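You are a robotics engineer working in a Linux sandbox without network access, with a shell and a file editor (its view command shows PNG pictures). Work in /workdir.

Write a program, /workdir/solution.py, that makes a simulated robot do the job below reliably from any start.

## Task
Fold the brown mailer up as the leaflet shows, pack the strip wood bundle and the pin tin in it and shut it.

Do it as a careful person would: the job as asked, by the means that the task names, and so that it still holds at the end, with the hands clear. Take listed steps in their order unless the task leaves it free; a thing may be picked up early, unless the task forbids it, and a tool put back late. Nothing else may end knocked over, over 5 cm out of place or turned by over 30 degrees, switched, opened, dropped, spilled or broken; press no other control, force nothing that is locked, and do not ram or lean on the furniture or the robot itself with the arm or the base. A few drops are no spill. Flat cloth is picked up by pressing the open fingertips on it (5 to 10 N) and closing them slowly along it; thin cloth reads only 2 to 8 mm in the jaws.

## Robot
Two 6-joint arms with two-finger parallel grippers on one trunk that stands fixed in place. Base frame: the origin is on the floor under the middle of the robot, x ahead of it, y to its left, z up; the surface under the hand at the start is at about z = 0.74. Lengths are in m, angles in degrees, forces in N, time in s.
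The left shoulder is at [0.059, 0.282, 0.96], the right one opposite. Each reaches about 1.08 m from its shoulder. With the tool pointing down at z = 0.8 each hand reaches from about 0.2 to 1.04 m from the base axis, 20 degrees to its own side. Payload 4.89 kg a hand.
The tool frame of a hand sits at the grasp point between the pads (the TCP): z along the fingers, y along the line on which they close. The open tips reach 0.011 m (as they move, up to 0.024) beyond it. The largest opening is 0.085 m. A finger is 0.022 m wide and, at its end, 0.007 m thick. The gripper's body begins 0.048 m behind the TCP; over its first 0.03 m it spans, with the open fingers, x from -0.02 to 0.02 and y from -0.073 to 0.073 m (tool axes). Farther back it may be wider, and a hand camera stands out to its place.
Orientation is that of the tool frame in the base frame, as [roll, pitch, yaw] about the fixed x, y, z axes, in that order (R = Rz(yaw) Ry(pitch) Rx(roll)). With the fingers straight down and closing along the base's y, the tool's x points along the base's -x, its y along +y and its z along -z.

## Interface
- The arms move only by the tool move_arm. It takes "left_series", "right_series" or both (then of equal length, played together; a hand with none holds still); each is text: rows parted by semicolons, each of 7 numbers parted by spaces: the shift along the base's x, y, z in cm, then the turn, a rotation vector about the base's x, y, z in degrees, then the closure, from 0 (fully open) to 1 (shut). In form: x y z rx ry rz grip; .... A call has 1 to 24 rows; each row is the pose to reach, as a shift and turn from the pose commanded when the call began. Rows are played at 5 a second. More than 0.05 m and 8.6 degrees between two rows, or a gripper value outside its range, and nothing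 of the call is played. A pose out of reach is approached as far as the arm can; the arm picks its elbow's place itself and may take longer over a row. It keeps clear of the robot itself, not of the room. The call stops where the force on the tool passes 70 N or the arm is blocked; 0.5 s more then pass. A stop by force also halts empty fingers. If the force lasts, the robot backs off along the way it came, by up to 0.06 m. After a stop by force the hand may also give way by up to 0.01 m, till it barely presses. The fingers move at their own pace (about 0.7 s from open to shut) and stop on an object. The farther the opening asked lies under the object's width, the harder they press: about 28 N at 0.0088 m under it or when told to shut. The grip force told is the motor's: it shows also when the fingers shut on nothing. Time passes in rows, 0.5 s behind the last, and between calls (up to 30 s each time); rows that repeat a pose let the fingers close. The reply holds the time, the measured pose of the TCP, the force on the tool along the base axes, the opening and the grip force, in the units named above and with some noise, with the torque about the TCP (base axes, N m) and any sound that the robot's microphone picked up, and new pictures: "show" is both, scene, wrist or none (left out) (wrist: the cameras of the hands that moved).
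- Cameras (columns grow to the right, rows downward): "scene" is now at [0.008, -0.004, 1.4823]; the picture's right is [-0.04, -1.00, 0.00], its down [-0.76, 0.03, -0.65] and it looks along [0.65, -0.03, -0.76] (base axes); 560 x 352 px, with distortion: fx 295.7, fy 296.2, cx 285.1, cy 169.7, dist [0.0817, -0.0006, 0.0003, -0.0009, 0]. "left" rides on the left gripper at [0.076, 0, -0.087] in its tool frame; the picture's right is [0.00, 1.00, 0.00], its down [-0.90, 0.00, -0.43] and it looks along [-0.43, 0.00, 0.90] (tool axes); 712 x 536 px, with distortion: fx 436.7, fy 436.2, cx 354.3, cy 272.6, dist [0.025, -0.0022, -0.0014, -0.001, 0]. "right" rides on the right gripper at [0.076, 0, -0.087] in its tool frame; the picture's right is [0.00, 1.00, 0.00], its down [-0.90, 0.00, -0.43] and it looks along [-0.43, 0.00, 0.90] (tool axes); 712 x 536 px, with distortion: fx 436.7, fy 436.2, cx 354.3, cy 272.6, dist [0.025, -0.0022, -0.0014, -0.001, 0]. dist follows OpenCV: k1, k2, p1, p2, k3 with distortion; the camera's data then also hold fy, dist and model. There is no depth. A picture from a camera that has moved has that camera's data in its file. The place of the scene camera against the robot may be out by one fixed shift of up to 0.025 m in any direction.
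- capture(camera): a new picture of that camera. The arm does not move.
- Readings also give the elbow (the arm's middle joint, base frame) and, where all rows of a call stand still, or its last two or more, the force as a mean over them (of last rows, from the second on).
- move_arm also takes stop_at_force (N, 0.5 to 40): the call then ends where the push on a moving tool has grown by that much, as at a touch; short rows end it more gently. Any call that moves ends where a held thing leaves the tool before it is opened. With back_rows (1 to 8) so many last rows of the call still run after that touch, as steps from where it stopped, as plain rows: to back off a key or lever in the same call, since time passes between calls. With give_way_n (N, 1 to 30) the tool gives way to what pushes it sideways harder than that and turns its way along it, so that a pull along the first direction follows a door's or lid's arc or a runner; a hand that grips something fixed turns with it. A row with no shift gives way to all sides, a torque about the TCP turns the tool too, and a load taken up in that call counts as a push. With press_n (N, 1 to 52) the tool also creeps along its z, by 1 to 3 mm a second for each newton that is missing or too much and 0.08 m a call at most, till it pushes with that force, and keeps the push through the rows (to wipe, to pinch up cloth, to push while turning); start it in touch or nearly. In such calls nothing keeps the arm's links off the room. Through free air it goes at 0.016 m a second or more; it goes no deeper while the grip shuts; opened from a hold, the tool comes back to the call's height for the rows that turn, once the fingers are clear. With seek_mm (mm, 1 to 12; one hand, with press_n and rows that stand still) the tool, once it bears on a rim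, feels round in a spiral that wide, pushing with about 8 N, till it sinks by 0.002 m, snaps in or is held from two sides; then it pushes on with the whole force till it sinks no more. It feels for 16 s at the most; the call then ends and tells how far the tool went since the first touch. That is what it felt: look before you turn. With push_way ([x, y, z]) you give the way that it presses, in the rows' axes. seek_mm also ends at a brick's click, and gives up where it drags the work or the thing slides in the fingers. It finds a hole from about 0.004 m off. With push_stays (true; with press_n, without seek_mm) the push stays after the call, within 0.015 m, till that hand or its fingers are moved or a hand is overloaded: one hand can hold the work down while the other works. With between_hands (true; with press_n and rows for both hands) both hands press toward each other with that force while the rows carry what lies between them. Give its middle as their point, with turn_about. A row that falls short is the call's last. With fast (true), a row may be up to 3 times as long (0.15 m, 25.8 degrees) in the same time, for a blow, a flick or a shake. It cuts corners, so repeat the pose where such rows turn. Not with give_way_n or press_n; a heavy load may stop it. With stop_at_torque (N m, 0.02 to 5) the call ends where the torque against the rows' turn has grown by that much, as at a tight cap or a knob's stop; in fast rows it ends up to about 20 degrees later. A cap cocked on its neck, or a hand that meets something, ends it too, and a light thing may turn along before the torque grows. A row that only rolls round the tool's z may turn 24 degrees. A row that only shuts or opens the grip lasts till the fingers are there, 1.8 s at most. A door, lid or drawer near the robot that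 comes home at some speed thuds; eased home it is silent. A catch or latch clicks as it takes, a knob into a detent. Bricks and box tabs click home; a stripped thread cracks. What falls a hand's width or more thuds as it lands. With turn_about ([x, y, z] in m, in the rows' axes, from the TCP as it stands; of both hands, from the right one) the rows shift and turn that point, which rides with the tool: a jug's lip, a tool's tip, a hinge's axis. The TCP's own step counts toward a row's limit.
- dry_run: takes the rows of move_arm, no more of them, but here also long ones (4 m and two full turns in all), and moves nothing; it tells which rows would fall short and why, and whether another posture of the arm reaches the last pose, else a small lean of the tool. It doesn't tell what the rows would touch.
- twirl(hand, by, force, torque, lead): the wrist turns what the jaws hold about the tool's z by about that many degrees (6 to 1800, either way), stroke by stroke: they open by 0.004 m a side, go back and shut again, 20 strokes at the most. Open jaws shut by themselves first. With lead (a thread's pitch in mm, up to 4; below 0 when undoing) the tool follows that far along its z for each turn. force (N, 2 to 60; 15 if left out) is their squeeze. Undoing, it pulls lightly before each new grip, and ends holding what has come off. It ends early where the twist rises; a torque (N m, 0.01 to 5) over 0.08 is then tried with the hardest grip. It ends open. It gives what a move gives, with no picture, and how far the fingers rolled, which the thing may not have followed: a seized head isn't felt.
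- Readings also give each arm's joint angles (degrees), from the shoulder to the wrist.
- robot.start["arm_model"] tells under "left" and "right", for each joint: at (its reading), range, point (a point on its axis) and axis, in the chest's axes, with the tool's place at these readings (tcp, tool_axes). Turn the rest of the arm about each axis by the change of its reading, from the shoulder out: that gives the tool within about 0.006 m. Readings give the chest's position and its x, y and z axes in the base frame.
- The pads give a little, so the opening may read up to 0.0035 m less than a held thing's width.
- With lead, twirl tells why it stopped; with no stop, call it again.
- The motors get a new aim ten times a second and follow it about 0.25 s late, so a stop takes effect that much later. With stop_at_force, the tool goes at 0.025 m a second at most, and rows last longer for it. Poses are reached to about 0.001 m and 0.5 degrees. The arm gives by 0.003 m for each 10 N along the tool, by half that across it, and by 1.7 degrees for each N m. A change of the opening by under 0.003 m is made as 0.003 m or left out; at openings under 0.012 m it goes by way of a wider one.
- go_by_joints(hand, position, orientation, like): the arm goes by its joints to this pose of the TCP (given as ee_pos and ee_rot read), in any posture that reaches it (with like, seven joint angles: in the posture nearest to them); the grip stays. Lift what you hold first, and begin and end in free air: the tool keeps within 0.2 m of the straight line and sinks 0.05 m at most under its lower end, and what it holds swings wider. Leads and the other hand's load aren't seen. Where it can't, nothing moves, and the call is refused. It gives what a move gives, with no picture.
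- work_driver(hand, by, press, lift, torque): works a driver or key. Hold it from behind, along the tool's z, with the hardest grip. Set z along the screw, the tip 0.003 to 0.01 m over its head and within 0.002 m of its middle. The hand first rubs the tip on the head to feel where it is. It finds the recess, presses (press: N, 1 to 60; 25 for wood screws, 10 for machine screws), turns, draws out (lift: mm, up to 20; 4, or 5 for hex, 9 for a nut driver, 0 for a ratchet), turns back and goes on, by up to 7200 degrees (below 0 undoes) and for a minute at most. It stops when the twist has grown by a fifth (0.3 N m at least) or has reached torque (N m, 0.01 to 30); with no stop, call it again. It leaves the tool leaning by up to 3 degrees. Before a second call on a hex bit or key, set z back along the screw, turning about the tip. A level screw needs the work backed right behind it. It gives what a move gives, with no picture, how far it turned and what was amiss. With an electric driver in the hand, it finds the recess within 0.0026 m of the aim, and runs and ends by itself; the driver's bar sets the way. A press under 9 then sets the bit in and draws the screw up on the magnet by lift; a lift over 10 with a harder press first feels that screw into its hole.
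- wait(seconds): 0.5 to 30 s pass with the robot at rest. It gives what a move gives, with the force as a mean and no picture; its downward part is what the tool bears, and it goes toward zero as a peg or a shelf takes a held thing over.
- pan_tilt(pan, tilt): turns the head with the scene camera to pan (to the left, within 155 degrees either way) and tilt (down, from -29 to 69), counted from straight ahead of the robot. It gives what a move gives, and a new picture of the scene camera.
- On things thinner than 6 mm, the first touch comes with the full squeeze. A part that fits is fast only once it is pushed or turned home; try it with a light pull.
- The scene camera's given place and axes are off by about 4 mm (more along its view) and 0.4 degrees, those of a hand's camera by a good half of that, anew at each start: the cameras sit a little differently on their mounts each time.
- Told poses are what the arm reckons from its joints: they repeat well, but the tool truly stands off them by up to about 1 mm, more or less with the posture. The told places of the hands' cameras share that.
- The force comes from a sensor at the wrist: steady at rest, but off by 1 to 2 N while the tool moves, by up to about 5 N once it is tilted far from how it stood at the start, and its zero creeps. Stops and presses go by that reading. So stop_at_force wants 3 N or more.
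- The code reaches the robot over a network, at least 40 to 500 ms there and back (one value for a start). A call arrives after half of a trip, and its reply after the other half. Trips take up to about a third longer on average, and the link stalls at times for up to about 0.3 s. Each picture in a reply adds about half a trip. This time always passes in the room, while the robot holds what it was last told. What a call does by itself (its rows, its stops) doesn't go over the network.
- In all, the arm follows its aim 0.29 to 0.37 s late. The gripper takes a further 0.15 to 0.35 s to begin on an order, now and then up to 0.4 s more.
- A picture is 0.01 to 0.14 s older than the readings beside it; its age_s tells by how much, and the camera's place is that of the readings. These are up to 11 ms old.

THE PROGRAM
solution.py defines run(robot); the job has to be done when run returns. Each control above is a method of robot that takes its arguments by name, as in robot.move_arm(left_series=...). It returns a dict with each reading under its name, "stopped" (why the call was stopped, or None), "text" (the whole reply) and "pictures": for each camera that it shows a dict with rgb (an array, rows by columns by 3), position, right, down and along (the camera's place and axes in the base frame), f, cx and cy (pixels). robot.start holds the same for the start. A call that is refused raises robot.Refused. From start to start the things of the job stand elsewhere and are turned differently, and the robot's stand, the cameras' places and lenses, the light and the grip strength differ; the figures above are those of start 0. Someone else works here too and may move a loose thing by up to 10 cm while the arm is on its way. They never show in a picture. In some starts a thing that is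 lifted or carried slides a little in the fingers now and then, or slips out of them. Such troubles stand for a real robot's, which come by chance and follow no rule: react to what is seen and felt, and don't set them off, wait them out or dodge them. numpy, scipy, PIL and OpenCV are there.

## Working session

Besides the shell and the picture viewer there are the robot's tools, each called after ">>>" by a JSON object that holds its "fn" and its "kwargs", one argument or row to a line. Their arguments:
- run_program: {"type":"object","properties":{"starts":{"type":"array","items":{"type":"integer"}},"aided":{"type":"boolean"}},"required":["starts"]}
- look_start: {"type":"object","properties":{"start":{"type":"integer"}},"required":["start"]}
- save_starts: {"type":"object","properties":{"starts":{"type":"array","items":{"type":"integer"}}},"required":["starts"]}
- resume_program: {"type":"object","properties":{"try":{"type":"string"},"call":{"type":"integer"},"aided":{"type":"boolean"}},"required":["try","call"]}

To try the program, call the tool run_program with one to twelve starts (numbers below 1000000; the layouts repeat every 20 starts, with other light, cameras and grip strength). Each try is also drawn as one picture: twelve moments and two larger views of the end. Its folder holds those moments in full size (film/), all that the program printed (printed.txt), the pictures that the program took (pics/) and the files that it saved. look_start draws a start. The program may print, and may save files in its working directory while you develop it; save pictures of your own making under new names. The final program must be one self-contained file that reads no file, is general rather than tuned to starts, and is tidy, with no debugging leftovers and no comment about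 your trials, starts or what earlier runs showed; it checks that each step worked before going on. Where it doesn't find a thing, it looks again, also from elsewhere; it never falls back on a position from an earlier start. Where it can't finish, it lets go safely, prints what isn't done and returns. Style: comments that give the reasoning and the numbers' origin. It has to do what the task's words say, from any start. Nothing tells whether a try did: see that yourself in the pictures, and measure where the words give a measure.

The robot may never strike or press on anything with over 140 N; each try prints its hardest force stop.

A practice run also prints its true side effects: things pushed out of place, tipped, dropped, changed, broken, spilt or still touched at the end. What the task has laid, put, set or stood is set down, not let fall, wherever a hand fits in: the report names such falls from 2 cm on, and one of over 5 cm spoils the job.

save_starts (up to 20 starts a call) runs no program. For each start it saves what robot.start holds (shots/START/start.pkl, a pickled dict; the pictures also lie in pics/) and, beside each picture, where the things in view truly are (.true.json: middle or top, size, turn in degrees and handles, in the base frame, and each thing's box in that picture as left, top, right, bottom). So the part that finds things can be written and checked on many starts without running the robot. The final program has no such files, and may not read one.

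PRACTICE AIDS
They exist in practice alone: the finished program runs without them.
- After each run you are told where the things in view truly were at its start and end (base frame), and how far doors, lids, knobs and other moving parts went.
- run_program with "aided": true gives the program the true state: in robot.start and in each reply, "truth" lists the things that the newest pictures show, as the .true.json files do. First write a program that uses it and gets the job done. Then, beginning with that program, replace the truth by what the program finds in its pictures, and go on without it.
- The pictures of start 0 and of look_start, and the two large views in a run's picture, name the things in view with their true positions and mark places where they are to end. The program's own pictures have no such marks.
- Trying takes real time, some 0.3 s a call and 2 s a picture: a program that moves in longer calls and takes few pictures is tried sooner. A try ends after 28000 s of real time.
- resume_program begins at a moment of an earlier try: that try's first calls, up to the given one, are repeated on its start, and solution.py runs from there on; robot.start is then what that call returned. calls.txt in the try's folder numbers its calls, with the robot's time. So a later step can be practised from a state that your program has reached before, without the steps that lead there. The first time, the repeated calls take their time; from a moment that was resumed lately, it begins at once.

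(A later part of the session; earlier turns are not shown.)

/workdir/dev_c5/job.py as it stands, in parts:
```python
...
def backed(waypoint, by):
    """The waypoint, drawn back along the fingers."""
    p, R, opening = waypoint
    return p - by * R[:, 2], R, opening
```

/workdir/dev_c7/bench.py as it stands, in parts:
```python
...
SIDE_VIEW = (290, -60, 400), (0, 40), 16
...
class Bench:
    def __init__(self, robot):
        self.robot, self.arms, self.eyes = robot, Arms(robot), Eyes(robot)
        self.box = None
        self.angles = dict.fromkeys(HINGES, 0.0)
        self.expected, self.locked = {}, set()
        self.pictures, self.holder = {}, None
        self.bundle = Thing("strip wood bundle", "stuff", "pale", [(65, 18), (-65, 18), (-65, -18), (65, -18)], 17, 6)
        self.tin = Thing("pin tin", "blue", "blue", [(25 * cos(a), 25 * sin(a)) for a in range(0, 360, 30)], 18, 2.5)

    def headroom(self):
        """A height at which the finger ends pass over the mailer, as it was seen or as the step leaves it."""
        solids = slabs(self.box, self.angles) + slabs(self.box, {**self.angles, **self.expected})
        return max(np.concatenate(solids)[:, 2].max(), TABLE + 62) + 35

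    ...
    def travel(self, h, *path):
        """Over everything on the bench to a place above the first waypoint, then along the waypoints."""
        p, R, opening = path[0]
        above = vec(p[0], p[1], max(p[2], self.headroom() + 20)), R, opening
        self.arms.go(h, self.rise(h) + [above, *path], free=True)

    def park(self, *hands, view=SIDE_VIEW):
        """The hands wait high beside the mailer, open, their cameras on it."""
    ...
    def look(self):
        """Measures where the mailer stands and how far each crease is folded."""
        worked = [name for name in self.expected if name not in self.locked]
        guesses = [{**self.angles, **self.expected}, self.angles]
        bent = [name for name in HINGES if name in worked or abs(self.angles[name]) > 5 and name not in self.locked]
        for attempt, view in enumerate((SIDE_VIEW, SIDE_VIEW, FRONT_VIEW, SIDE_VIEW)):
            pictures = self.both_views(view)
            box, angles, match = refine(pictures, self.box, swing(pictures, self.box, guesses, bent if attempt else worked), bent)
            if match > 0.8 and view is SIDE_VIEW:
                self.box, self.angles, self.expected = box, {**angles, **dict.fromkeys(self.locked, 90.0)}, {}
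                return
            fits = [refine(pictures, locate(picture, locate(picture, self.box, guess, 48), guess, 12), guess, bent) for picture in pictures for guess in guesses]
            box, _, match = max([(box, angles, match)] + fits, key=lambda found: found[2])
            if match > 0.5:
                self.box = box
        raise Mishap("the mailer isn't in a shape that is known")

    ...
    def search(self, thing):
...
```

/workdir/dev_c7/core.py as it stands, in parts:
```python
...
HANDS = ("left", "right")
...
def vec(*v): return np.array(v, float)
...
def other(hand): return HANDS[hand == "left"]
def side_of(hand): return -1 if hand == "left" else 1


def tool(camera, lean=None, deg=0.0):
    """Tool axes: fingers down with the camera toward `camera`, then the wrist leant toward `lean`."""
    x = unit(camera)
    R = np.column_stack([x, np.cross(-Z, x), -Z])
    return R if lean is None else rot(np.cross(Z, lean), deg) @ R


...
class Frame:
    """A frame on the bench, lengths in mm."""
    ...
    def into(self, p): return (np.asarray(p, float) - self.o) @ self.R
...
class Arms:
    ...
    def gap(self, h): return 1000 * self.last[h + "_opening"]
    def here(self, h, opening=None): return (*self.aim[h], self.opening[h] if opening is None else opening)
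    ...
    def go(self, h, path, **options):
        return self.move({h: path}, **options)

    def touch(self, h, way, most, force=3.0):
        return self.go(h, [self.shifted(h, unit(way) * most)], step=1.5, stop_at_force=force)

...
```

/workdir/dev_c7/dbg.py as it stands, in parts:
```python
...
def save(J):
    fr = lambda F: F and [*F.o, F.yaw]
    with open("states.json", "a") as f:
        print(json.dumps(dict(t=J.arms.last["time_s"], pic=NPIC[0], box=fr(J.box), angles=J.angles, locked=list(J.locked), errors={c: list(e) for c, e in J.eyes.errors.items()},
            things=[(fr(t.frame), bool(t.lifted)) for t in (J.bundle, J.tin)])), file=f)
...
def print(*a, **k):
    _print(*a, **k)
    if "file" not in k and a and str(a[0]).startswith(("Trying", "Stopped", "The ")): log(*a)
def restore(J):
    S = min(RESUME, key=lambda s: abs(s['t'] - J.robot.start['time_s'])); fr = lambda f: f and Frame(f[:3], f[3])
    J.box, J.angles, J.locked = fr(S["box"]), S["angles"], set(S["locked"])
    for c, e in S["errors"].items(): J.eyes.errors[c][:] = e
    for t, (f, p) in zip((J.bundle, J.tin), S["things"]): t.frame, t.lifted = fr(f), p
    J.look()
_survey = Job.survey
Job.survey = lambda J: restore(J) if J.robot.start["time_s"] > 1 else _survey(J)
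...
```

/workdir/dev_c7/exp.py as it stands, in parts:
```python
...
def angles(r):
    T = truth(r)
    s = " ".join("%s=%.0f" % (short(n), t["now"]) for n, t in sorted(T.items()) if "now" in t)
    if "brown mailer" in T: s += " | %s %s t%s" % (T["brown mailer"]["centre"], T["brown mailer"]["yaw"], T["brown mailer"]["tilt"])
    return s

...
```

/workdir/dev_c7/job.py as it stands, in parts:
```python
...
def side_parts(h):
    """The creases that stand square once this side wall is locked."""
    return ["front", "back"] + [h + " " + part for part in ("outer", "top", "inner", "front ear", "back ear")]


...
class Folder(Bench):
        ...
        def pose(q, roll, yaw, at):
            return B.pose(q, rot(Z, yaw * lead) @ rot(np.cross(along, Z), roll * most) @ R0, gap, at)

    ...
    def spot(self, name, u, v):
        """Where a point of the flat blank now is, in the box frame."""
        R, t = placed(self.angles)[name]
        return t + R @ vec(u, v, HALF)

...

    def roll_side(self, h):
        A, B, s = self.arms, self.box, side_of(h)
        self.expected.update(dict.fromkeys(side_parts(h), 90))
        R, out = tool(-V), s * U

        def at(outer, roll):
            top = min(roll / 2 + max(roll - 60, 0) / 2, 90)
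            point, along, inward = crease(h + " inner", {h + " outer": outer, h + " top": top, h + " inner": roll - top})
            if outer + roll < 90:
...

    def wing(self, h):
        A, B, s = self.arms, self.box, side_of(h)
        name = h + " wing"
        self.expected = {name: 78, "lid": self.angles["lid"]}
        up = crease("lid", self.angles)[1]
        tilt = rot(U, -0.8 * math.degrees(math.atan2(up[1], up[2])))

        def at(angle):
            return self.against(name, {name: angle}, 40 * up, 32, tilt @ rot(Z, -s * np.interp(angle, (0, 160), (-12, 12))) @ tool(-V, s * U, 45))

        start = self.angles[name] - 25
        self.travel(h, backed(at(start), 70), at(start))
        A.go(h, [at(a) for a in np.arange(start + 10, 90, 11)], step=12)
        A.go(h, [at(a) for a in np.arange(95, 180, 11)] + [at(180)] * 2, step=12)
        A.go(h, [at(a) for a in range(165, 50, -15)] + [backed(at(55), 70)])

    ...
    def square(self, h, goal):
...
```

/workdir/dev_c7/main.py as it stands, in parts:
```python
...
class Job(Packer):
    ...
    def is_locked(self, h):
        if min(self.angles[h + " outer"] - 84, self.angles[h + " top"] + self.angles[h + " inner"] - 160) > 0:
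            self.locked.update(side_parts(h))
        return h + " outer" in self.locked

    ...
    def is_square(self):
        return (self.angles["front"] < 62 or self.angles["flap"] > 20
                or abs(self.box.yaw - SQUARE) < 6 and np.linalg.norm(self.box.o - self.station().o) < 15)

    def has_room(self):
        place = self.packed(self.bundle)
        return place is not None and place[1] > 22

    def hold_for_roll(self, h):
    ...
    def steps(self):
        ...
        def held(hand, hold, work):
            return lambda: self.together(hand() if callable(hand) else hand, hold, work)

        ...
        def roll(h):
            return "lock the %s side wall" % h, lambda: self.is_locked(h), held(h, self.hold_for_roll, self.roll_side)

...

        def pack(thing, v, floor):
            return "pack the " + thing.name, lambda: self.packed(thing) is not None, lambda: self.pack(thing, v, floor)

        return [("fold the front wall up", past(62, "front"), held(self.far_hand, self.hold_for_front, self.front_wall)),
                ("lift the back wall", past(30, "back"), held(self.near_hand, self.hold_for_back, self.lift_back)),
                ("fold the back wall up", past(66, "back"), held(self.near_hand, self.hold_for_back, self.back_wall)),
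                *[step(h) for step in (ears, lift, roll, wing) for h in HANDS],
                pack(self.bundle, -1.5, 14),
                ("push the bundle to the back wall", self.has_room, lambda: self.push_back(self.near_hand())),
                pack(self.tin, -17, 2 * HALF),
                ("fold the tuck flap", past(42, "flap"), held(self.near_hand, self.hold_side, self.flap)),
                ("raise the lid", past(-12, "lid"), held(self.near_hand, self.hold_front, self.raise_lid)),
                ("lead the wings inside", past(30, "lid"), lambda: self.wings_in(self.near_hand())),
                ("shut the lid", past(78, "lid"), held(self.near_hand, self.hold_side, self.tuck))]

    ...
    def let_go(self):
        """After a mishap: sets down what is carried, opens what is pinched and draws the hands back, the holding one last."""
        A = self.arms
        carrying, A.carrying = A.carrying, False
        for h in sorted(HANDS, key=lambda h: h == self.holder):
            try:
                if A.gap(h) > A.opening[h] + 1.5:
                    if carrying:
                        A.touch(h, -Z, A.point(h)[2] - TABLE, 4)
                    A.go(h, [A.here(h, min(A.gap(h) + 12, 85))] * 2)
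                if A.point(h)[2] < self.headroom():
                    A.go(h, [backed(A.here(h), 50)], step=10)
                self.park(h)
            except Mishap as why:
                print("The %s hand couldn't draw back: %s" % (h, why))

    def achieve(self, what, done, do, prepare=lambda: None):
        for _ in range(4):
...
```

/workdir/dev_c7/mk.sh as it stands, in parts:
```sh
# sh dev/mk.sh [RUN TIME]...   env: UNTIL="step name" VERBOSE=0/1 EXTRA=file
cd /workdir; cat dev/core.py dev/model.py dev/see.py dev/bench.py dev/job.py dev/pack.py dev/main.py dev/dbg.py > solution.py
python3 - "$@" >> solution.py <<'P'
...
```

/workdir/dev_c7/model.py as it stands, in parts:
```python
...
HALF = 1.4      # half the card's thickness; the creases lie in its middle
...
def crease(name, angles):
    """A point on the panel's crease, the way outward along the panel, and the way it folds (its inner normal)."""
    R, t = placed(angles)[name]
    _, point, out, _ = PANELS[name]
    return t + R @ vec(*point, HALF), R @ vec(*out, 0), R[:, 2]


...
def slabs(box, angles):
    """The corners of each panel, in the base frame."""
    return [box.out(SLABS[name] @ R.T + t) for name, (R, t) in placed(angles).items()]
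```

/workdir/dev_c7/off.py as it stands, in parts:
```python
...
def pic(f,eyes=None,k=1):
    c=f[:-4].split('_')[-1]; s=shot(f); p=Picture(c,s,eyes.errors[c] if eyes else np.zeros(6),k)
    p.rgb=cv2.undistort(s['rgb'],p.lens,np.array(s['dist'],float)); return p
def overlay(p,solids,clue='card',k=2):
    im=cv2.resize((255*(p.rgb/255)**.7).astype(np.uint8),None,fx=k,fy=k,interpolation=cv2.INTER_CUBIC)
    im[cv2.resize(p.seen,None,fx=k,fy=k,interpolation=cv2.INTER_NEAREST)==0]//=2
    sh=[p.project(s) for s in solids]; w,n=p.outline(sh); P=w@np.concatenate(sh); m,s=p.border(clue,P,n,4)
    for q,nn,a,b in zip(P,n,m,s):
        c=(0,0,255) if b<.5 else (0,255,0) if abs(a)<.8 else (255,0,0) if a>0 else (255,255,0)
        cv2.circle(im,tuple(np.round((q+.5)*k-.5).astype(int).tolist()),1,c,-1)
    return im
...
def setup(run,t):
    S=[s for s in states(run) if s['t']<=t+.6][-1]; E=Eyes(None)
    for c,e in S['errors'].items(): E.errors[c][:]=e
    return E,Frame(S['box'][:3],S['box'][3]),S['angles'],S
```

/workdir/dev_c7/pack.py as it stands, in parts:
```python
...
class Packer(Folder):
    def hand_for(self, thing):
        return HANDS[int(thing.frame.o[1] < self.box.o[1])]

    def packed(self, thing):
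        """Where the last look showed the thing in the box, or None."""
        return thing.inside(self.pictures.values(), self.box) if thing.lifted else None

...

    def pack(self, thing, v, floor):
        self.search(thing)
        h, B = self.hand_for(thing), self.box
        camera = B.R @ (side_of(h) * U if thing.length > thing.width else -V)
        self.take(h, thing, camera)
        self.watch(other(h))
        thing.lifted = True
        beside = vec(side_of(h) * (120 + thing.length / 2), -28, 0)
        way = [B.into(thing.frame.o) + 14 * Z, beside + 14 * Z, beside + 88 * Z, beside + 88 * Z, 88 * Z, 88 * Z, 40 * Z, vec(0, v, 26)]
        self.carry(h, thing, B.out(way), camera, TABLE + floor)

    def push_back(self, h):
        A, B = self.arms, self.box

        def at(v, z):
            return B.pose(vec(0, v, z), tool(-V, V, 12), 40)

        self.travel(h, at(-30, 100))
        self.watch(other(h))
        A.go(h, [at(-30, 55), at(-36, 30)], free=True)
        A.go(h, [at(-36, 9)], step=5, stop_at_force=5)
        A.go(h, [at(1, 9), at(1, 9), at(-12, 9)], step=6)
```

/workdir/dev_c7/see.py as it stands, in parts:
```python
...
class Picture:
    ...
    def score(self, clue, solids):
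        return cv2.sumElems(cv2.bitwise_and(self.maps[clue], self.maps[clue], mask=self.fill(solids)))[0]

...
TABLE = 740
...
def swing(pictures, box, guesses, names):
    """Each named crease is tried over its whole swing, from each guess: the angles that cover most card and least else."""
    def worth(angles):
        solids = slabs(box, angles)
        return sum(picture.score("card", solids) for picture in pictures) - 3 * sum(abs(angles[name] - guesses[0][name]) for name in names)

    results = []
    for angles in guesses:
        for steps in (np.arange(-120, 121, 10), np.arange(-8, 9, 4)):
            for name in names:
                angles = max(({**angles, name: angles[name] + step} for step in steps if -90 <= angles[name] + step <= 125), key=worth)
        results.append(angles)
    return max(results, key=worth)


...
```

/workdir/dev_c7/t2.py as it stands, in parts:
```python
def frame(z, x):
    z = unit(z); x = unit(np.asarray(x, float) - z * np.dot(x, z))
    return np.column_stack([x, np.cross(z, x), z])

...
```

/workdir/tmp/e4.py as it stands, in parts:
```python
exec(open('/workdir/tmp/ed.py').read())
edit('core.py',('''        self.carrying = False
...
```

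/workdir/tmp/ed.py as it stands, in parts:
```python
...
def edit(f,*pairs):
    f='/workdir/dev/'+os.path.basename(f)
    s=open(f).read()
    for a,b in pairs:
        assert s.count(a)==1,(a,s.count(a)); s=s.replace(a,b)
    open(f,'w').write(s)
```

```bash
cd /workdir && cat > tmp/o1.py <<'E'
exec(open('/workdir/dev/off.py').read())
run='054_start26'
fs=[f for f in sorted(glob.glob(f'/workdir/runs/{run}/pics/*.png')) if not os.path.basename(f).startswith('000')]
rows=[]
for t,ns in ((417,(46,47)),(478,(50,51)),(637,(75,76))):
    E,B,a,S=setup(run,t)
    ims=[overlay(pic(fs[n-1],E),slabs(B,a))[180:900,330:1150] for n in ns]
    rows.append(np.hstack(ims))
Image.fromarray(cv2.resize(np.vstack(rows),None,fx=.8,fy=.8,interpolation=cv2.INTER_AREA)).save('/workdir/tmp/a.png')
E
python3 tmp/o1.py
```

```text
(no output)
```

View /workdir/tmp/a.png

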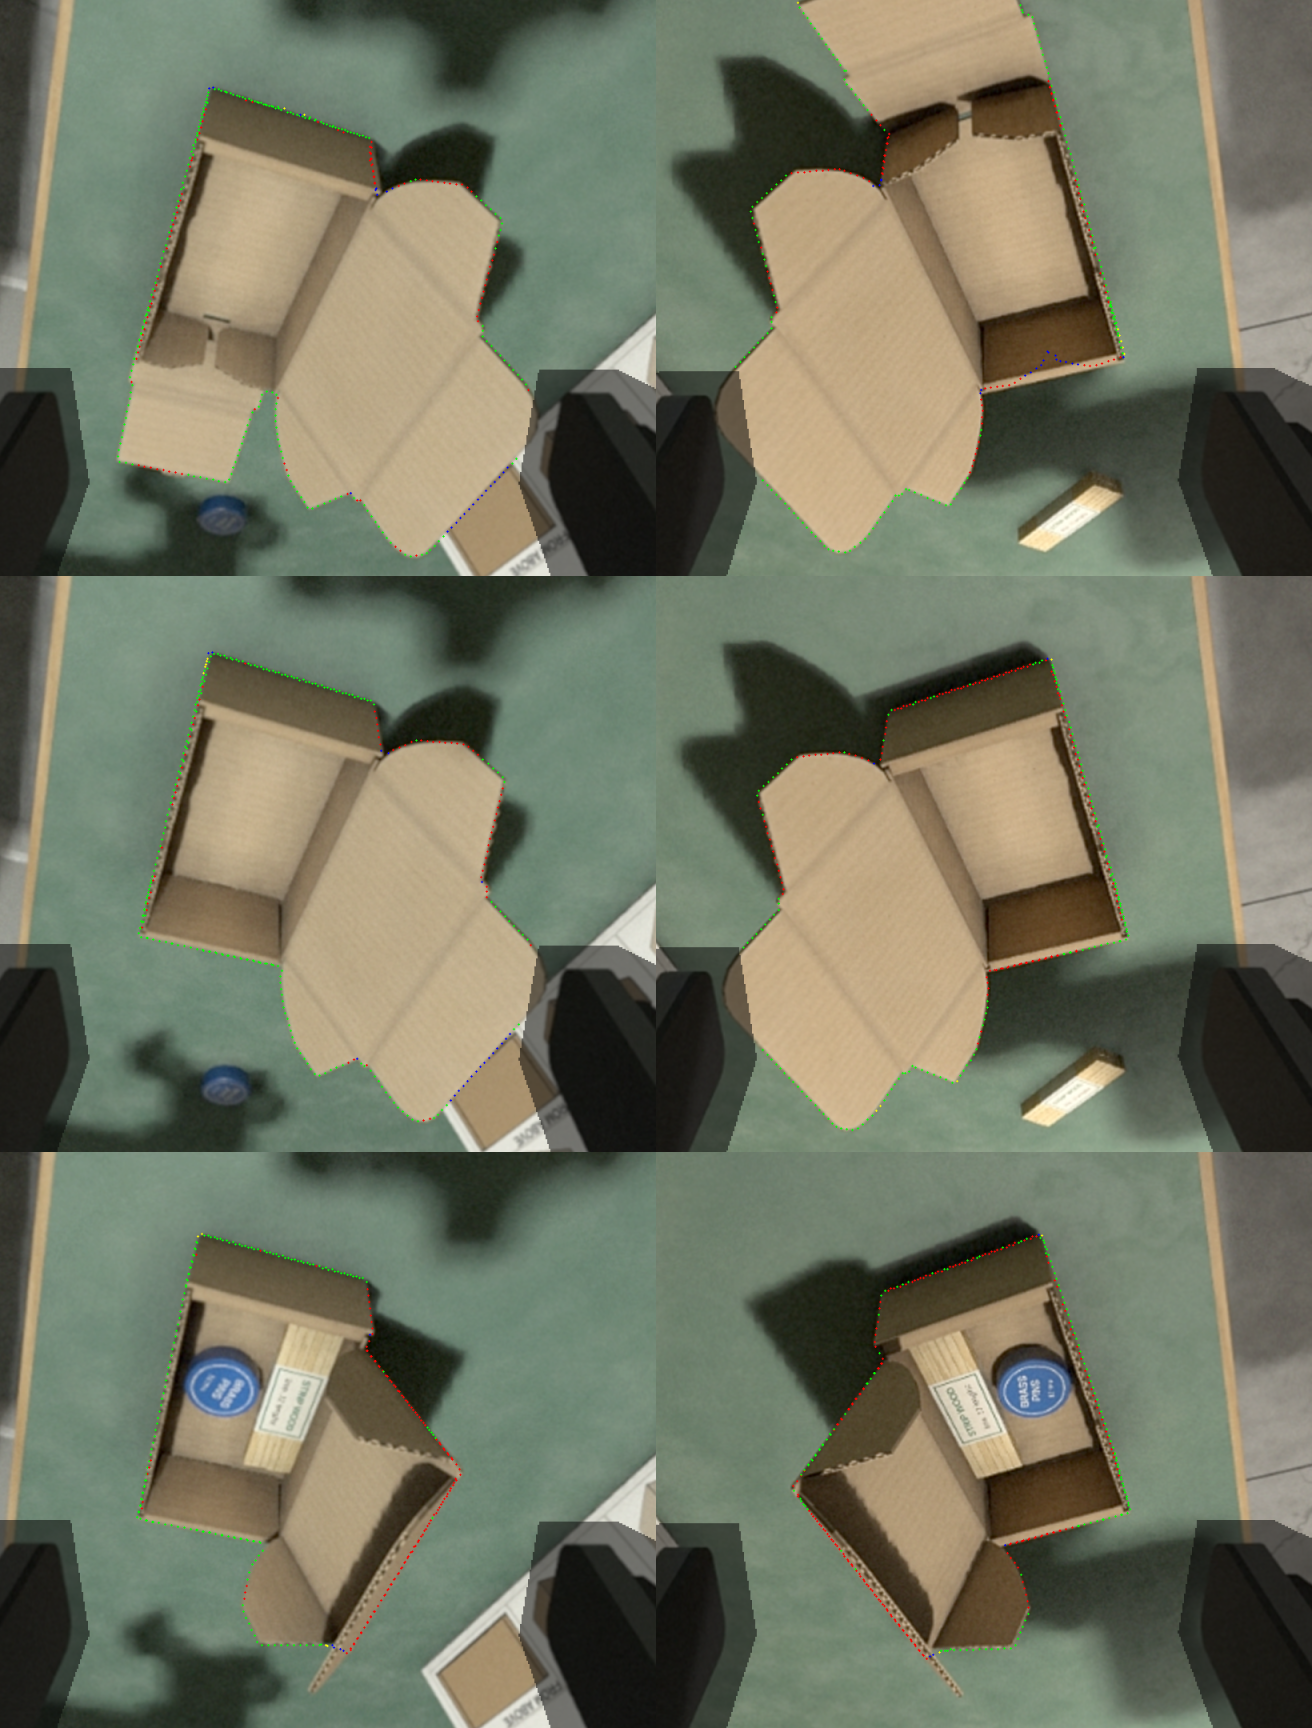

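```bash
cd /workdir && for r in 043_start14 044_start14 048_start14 054_start24; do echo "## $r"; grep -E "take|carry|Trying|=====.*(pack|aside|push)|^ +(strip|pin)|thud|inside" runs/$r/log.txt | sed -E 's/ (LBE|LFE|RBE|RFE|LW|RW|lid|flap|F|B|LO|RO|LT|RT|LI|RI)=-?[0-9]+//g' | cut -c1-130 | tail -48; done
```

```text
## 043_start14
  512 take:952 T l -363.9 70.6 8.1 F 1 -0 1 g68.0 
  515 take:954 l -363.9 70.6 1.5 F 1 -0 2 g36.4 
  520 carry:965 l 0.2 4.2 79.2 F 0 -1 -0 g36.4 
  521 carry:968 T l 0.2 4.0 78.6 F 1 -0 0 g36.4 |
  525 carry:965 l -215.5 4.4 14.4 F 1 -0 -0 g36.4 
  526 carry:968 T l -215.5 4.3 14.0 F 1 -0 0 g36.4 |
Trying to pack the strip wood bundle: the strip wood bundle didn't go in
      strip woo [-280.  -39.] 188 err [-0. -1.]
      pin tin [297.  19.] 96 err [-2.  1.]
===== pack the strip wood bundle
  553 take:943 l -282.7 -9.8 86.8 F 0 -0 1 g85.2 
      pic 59 left take
  554 take:951 l -283.3 -8.5 31.9 F 1 -1 0 g68.3 
  556 take:952 T l -283.1 -8.3 8.7 F 1 -0 0 g68.3 
  559 take:954 l -283.1 -8.4 2.1 F 1 -0 0 g36.4 
  561 carry:965 l -214.9 3.9 75.4 F 0 0 -0 g30.4 |
  STOP carry stopped in row 7 (left hand): the held thing left the tool; the commanded pose is now
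Trying to pack the strip wood bundle: stopped in row 7 (left hand): the held thing left the tool; the commanded pose is now the me
      strip woo [-216.    6.] 177 err [ 1. -2.]
      pin tin [297. -12.] 90 err [-2.  1.]
===== pack the strip wood bundle
  568 take:943 l -215.5 5.8 87.1 F 0 0 1 g85.2 
      pic 64 left take
  571 take:951 l -217.1 6.1 32.1 F 1 -0 0 g68.0 
  572 take:952 T l -217.5 6.2 8.4 F 0 -0 0 g68.0 
  575 take:954 l -217.5 6.1 1.7 F 0 -0 0 g36.4 
  578 carry:965 l -0.3 3.5 79.5 F 0 -0 -0 g36.4 
  581 carry:968 T l -0.3 3.8 66.1 F 1 0 0 g36.4 |
  585 carry:965 l -215.1 4.2 13.6 F 0 -1 0 g36.4 
  588 carry:968 T l -215.1 4.2 1.5 F 0 -0 1 g36.4 |
  589 carry:972 l -215.1 4.2 3.1 F 0 -0 0 g44.4 
Trying to pack the strip wood bundle: the strip wood bundle didn't go in
      strip woo [-282.  -49.] 191 err [ 0. -3.]
      pin tin [224.  25.] 100 err [-2.  1.]
===== pack the strip wood bundle
  614 take:943 l -233.4 2.1 86.4 F 0 -0 0 g84.8 
      pic 74 left take
  616 take:951 l -235.5 2.7 32.2 F 1 0 0 g68.0 
  618 take:952 T l -235.4 2.8 8.7 F 0 0 0 g68.0 
  620 take:954 l -235.4 2.7 2.0 F 1 -0 0 g36.4 
  624 carry:965 l -0.0 3.8 80.0 F 0 -1 -0 g36.4 
  627 carry:968 T l -0.0 4.1 66.8 F 1 -1 1 g36.4 |
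  630 carry:965 l -215.4 4.2 62.6 F 1 -0 1 g29.6 |
  STOP carry stopped in row 11 (left hand): the held thing left the tool; the commanded pose is no
Trying to pack the strip wood bundle: stopped in row 11 (left hand): the held thing left the tool; the commanded pose is now the m
      strip woo [-240.  -41.] 195 err [ 0. -1.]
      pin tin [207.  18.] 100 err [-2.  1.]
Stopped: four tries weren't enough to pack the strip wood bundle. Not done: pack the strip wood bundle, push the bundle to the bac
## 044_start14
      strip woo [-359.   67.] 247 err [-3. -4.]
      pin tin [350. -18.] 88 err [-3.  1.]
===== pack the strip wood bundle
  510 take:943 l -358.8 66.6 87.0 F 1 -0 0 g85.2 
      pic 5 left take
Trying to pack the strip wood bundle: the strip wood bundle was moved
      strip woo [-359.   67.] 247 err [-3. -4.]
      pin tin [350. -18.] 88 err [-3.  1.]
===== pack the strip wood bundle
  518 take:943 l -359.7 67.4 86.8 F 1 -0 0 g85.2 
      pic 10 left take
Trying to pack the strip wood bundle: the strip wood bundle was moved
      strip woo [-359.   67.] 247 err [-3. -4.]
      pin tin [350. -19.] 88 err [-3.  1.]
===== pack the strip wood bundle
  528 take:943 l -359.4 67.5 87.0 F 0 -1 0 g84.8 
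      pic 15 left take
Trying to pack the strip wood bundle: the strip wood bundle was moved
      strip woo [-359.   67.] 247 err [-4. -4.]
      pin tin [350. -18.] 88 err [-3.  1.]
===== pack the strip wood bundle
  537 take:943 l -358.5 66.5 87.2 F 1 -0 1 g85.2 
      pic 20 left take
Trying to pack the strip wood bundle: the strip wood bundle was moved
      strip woo [-359.   67.] 247 err [-3. -4.]
      pin tin [350. -18.] 88 err [-3.  1.]
Stopped: four tries weren't enough to pack the strip wood bundle. Not done: pack the strip wood bundle, push the bundle to the bac
## 048_start14
      strip woo [-276.  110.] 252 err [-3. -4.]
      pin tin [345.  78.] 94 err [-3.  2.]
===== set the strip wood bundle aside
      strip woo [-277.  110.] 252 err [-3. -3.]
   11 take:968 l -276.2 109.5 86.9 F 0 1 -0 g85.2  
      pic 10 left take
   13 take:976 l -279.0 112.4 31.8 F 0 -0 0 g68.3  
   14 take:977 T l -278.8 112.4 12.4 F 0 0 0 g68.3  
   16 take:979 l -278.8 112.3 5.5 F 1 0 0 g36.4  
   18 carry:989 l -373.0 93.8 17.5 F 0 0 -0 g36.4  
   20 carry:990 T l -372.6 94.1 5.6 F -0 0 1 g36.4 | 
   22 carry:994 l -372.7 94.1 7.0 F 0 0 1 g41.7  
      strip woo [-368.   92.] 253 err [-3. -5.]
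===== pack the strip wood bundle
      strip woo [-360.   69.] 247 err [-3. -4.]
  501 take:968 l -360.1 69.7 86.0 F 1 -0 0 g85.2 
      pic 61 left take
  502 take:976 l -364.6 72.0 31.3 F 0 -0 0 g68.3 
  504 take:977 T l -364.2 72.5 11.4 F 1 -0 0 g68.3 
  506 take:979 l -364.2 72.7 4.6 F 1 -0 -0 g36.4 
  512 carry:989 l 0.1 -1.3 30.9 F 1 -0 0 g36.4 
  514 carry:990 T l 0.2 -1.2 17.9 F 1 -0 0 g36.4 
  516 carry:994 l 0.2 -1.1 19.3 F 1 0 0 g41.7 
     inside [ 1. -1. 17.] None
===== push the bundle to the back wall
     inside [ 1. 32. 17.] None
===== pack the pin tin
      pin tin [350. -18.] 88 err [-3.  1.]
  538 take:968 r 350.4 -17.6 84.5 F -0 0 -0 g85.2 
      pic 69 right take
  539 take:976 r 351.7 -15.6 35.1 F -0 1 -0 g82.5 
  541 take:977 T r 351.5 -15.5 11.4 F 0 0 -0 g82.5 
  543 take:979 r 351.5 -15.7 1.2 F 0 0 0 g49.1 
  548 carry:989 r 0.1 -16.7 26.4 F -0 0 -1 g49.1 
  552 carry:990 T r -0.1 -16.9 4.0 F 0 -1 3 g49.1 
  554 carry:994 r -0.1 -16.9 6.5 F -0 -0 -0 g54.7 
     inside [ 1. 31. 17.] [ -1. -17.  15.]
Stopped: four tries weren't enough to fold the tuck flap. Not done: fold the tuck flap, lead the wings inside, shut the lid.
## 054_start24
  526 take:990 l -363.0 107.7 121.7 F 0 0 1 g85.1 
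  527 take:990 l -363.4 107.4 87.4 F 0 0 0 g85.1 
      pic 71 left take
  528 take:998 l -362.8 108.7 32.0 F 0 -0 1 g68.4 
  530 take:999 T l -362.9 109.4 12.4 F 0 0 1 g68.4 
  531 take:1001 l -362.6 109.2 5.5 F 0 0 0 g36.3 
  537 carry:1011 l 0.5 -1.8 31.5 F 0 1 0 g36.3 
  539 carry:1012 T l 0.6 -1.7 17.7 F 0 0 0 g36.3 
  541 carry:1016 l 0.6 -1.7 19.2 F 1 0 1 g41.1 
     inside [ 0. -1. 17.] None
===== push the bundle to the back wall
     inside [ 1. 31. 17.] None
===== pack the pin tin
      pin tin [342.  74.] 89 err [-1. -1.]
  564 take:990 r 341.1 73.5 85.5 F -0 -1 1 g85.1 
      pic 81 right take
  565 take:998 r 340.7 75.6 34.7 F 0 -0 0 g82.1 
  567 take:999 T r 340.9 74.9 10.6 F -0 -1 0 g82.1 
  569 take:1001 r 340.9 75.0 0.6 F 0 -1 1 g49.6 
  572 carry:1011 r 145.1 -28.4 57.9 F -1 -1 -0 g41.1 |
  STOP carry stopped in row 10 (right hand): the held thing left the tool; the commanded pose is n
Trying to pack the pin tin: stopped in row 10 (right hand): the held thing left the tool; the commanded pose is now the measured o
     inside [ 1. 31. 17.] None
===== pack the pin tin
      pin tin [155. -25.] 85 err [-1. -0.]
  585 take:990 r 155.1 -24.7 84.4 F -0 -1 0 g85.1 
      pic 88 right take
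  586 take:998 r 156.5 -23.5 35.1 F 0 -1 0 g82.5 
  588 take:999 T r 156.1 -23.7 22.5 F -0 -1 1 g82.5 |
Trying to pack the pin tin: the fingers landed on something
     inside [ 1. 31. 17.] None
===== pack the pin tin
      pin tin [155. -25.] 85 err [-1. -0.]
  602 take:990 r 155.0 -24.8 85.3 F 1 -1 1 g85.1 
      pic 94 right take
  603 take:998 r 156.5 -22.7 35.2 F 0 -1 1 g82.5 
  605 take:999 T r 155.9 -23.4 21.8 F -0 -1 2 g82.5 |
Trying to pack the pin tin: the fingers landed on something
     inside [ 1. 31. 17.] None
===== pack the pin tin
      pin tin [155. -25.] 85 err [-1. -1.]
  618 take:990 r 154.9 -24.4 85.3 F 0 -1 0 g85.1 
      pic 100 right take
  620 take:998 r 156.1 -23.5 35.4 F 0 -1 1 g82.5 
  621 take:999 T r 156.1 -23.8 22.3 F 1 -1 1 g82.5 |
Trying to pack the pin tin: the fingers landed on something
     inside [ 1. 31. 17.] None
Stopped: four tries weren't enough to pack the pin tin. Not done: pack the pin tin, fold the tuck flap, raise the lid, lead the wi
```

```bash
cd /workdir && cat tmp/ed.py && cat > tmp/e1.py <<'E'
exec(open('/workdir/tmp/ed.py').read())
edit('dev/see.py',
('''        return sum(picture.score("card", solids) for picture in pictures) - 3 * sum(abs(angles[name] - guesses[0][name]) for name in names)
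''','''        off = np.abs([[angles[name] - guess[name] for name in names] for guess in guesses])
        return sum(picture.score("card", solids) for picture in pictures) - 10 * off.min(0).sum() - 2 * off[0].sum()
'''),
('''angles[name] + step} for step in steps if -90 <= angles[name] + step <= 125), key=worth)''','''np.clip(angles[name] + step, -90, 91)} for step in steps), key=worth)'''))
edit('dev/bench.py',
('''if match > 0.8 and view is SIDE_VIEW:''','''if match > 0.8 - 0.04 * attempt and view is SIDE_VIEW:'''),
('''        self.expected, self.locked = {}, set()
''','''        self.expected, self.locked, self.clicks_before = {}, set(), {}
'''))
s=open('dev/job.py').read()
i,j=s.index('    def roll_side'),s.index('    def wing(self')
s=s[:i]+'''    def is_rolled(self, h):
        return self.angles[h + " outer"] > 84 and self.angles[h + " top"] + self.angles[h + " inner"] > 160

    def roll_side(self, h):
        A, B, s = self.arms, self.box, side_of(h)
        self.clicks_before[h] = A.clicks
        R, out = tool(-V), s * U

        def at(outer, roll):
            top = min(roll / 2 + max(roll - 60, 0) / 2, 90)
            point, along, inward = crease(h + " inner", {h + " outer": outer, h + " top": top, h + " inner": roll - top})
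            if outer + roll < 90:
                pad = point + 59 * along - 16 * Z + 15 * out
            else:
                ends = vec((0, 0, 0), (-6.5 * s, 0, 0), (-12.5 * s, 0, 5))
                pad = point + np.interp(roll, (90, 156), (42, 54)) * along - (HALF + (ends @ inward).max()) * inward
            opening = 64 if roll <= 90 else s * (point - pad)[0] + 8.4 + np.interp(roll, (90, 125, 180), (14, 2, 0))
            return B.pose(pad * [1, 0, 1] + opening / 2 * out + 18 * V, R, opening)

        outer, roll = self.angles[h + " outer"], min(self.angles[h + " top"] + self.angles[h + " inner"], 150)
        end = self.spot(h + " inner", 222.5 * s, 0)
        self.travel(h, at(outer, roll - 15) if outer + roll > 110 else B.pose(end + 58 * out - 20 * Z + 18 * V, R, 64))
        A.go(h, [at(*pair) for pair in np.linspace((outer, roll), (90, max(roll, 40)), 12)], step=12)
        A.go(h, [at(90, r) for r in (*range(50, 91, 8), *range(96, 157, 6)) if r > roll])

    def lock_side(self, h):
        A, B, s = self.arms, self.box, side_of(h)
        self.expected.update(dict.fromkeys(side_parts(h), 90))

        def astride(gap, z, lean=40):
            return B.pose(vec(s * (96.9 - gap / 2), 18, z), tool(-V, -V, lean), gap)

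        if self.is_rolled(h):
            self.travel(h, astride(34, 75, 0), astride(34, 10, 0))
        else:
            self.roll_side(h)
        A.go(h, [astride(gap, 10, 0) for gap in (27, 23.5, 20, 16.5, 13.5, 13.5)])
        A.go(h, [astride(13.5, 12, 20), astride(13.5, 23)], step=8, turn=5)
        self.park(other(h))
        for force in (36, 48, 48):
            A.go(h, [(*astride(9.4, 23)[:2], 0)] * 2)
            A.go(h, [A.here(h, gap) for gap in [0] * 6 + [3, 6, 9] + [12] * 6], press_n=force, push_way=[0, 0, -1])
            A.go(h, [astride(12, 18), astride(15, 23)], free=True)
            if A.clicks > self.clicks_before[h]:
                break
        A.go(h, [astride(26, z) for z in (26, 26, 100)], step=20, free=True)

'''+s[j:]
open('dev/job.py','w').write(s)
edit('dev/main.py',
('''        if min(self.angles[h + " outer"] - 84, self.angles[h + " top"] + self.angles[h + " inner"] - 160) > 0:
''','''        if self.is_rolled(h) and self.arms.clicks > self.clicks_before.get(h, math.inf):
'''),
('''self.angles["flap"] > 20
''','''self.angles["lid"] > -12 and self.angles["back"] > 62
'''),
('''held(h, self.hold_for_roll, self.roll_side)''','''held(h, self.hold_for_roll, self.lock_side)'''),
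('''    def has_room(self):
        place = self.packed(self.bundle)
        return place is not None and place[1] > 22
''','''    def lies_behind(self, thing, v):
        place = self.packed(thing)
        return place is not None and place[1] > v
'''),
('''        def pack(thing, v, floor):
            return "pack the " + thing.name, lambda: self.packed(thing) is not None, lambda: self.pack(thing, v, floor)
''','''        def pack(thing, v, floor, least):
            return "pack the " + thing.name, lambda: self.lies_behind(thing, least), lambda: self.pack(thing, v, floor)
'''),
('''pack(self.bundle, -1.5, 14),''','''pack(self.bundle, -1.5, 14, -50),'''),
('''self.has_room, lambda''','''lambda: self.lies_behind(self.bundle, 22), lambda'''),
('''pack(self.tin, -17, 2 * HALF),''','''pack(self.tin, -16, 2 * HALF, -21.5),'''),
('''            try:
                if A.gap(h) > A.opening[h] + 1.5:
                    if carrying:
                        A.touch(h, -Z, A.point(h)[2] - TABLE, 4)
                    A.go(h, [A.here(h, min(A.gap(h) + 12, 85))] * 2)
                if A.point(h)[2] < self.headroom():
                    A.go(h, [backed(A.here(h), 50)], step=10)
                self.park(h)
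            except Mishap as why:
                print("The %s hand couldn't draw back: %s" % (h, why))
''','''            for attempt in range(6):
                try:
                    if A.gap(h) > A.opening[h] + 1.5:
                        if carrying:
                            A.touch(h, -Z, A.point(h)[2] - TABLE, 4)
                        A.go(h, [A.here(h, min(A.gap(h) + 12, 85))] * 2)
                    if A.point(h)[2] < self.headroom() and attempt < 3:
                        A.go(h, [backed(A.here(h), 50)], step=10)
                    self.park(h)
                    break
                except Mishap as why:
                    print("Drawing the %s hand back: %s" % (h, why))
'''))
edit('dev/pack.py',
('''    def pack(self, thing, v, floor):
        self.search(thing)
        h, B = self.hand_for(thing), self.box
''','''    def make_way(self, thing):
        h, B = self.hand_for(thing), self.box
        u, v, _ = B.into(thing.frame.o)
        if abs(u) < 180 and abs(v) < 140:
            self.square(h, Frame(B.out((u - 200 * side_of(h)) * U), B.yaw))
            self.look()

    def pack(self, thing, v, floor):
        within = self.packed(thing)
        if within is None:
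            self.search(thing)
            self.make_way(thing)
        else:
            thing.frame = Frame(self.box.out(within * (1, 1, 0)), self.box.yaw)
        h, B = self.hand_for(thing), self.box
'''),
('''        beside = vec(side_of(h) * (120 + thing.length / 2), -28, 0)
        way = [B.into(thing.frame.o) + 14 * Z, beside + 14 * Z, beside + 88 * Z, beside + 88 * Z, 88 * Z, 88 * Z, 40 * Z, vec(0, v, 26)]
''','''        beside = vec(side_of(h) * 190, -28, 0)
        over = [beside + 14 * Z, beside + 88 * Z, beside + 88 * Z, 88 * Z, 88 * Z, 40 * Z] if within is None else []
        way = [B.into(thing.frame.o) + 14 * Z, *over, vec(0, v, 26)]
'''),
('''        A.go(h, [at(-36, 9)], step=5, stop_at_force=5)
        A.go(h, [at(1, 9), at(1, 9), at(-12, 9)], step=6)
''','''        z = B.into(A.point(h))[2] - 3 if A.go(h, [at(-36, 9)], step=5, stop_at_force=5) else 9
        A.go(h, [at(1, z), at(1, z), at(-12, z + 3)], step=6)
'''))
edit('dev/dbg.py',
('''    J.look()
_survey''','''    J.clicks_before = {h: 0 for h in HANDS if J.is_rolled(h)}; J.arms.clicks = 1
    J.look()
_survey'''),
('''("Trying", "Stopped", "The ")''','''("Trying", "Stopped", "The ", "Drawing")'''))
E
python3 tmp/e1.py && sh dev/mk.sh && grep -n "is_square" -A3 dev/main.py | head -8
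```

```text
import os
def edit(f,*pairs):
    f='/workdir/dev/'+os.path.basename(f)
    s=open(f).read()
    for a,b in pairs:
        assert s.count(a)==1,(a,s.count(a)); s=s.replace(a,b)
    open(f,'w').write(s)
21:    def is_square(self):
22-        return (self.angles["front"] < 62 or self.angles["lid"] > -12 and self.angles["back"] > 62
23-                or abs(self.box.yaw - SQUARE) < 6 and np.linalg.norm(self.box.o - self.station().o) < 15)
24-
--
78:        self.achieve("set the mailer square", self.is_square, lambda: self.square(other(self.far_hand()), self.station()))
79-
80-    def let_go(self):
```

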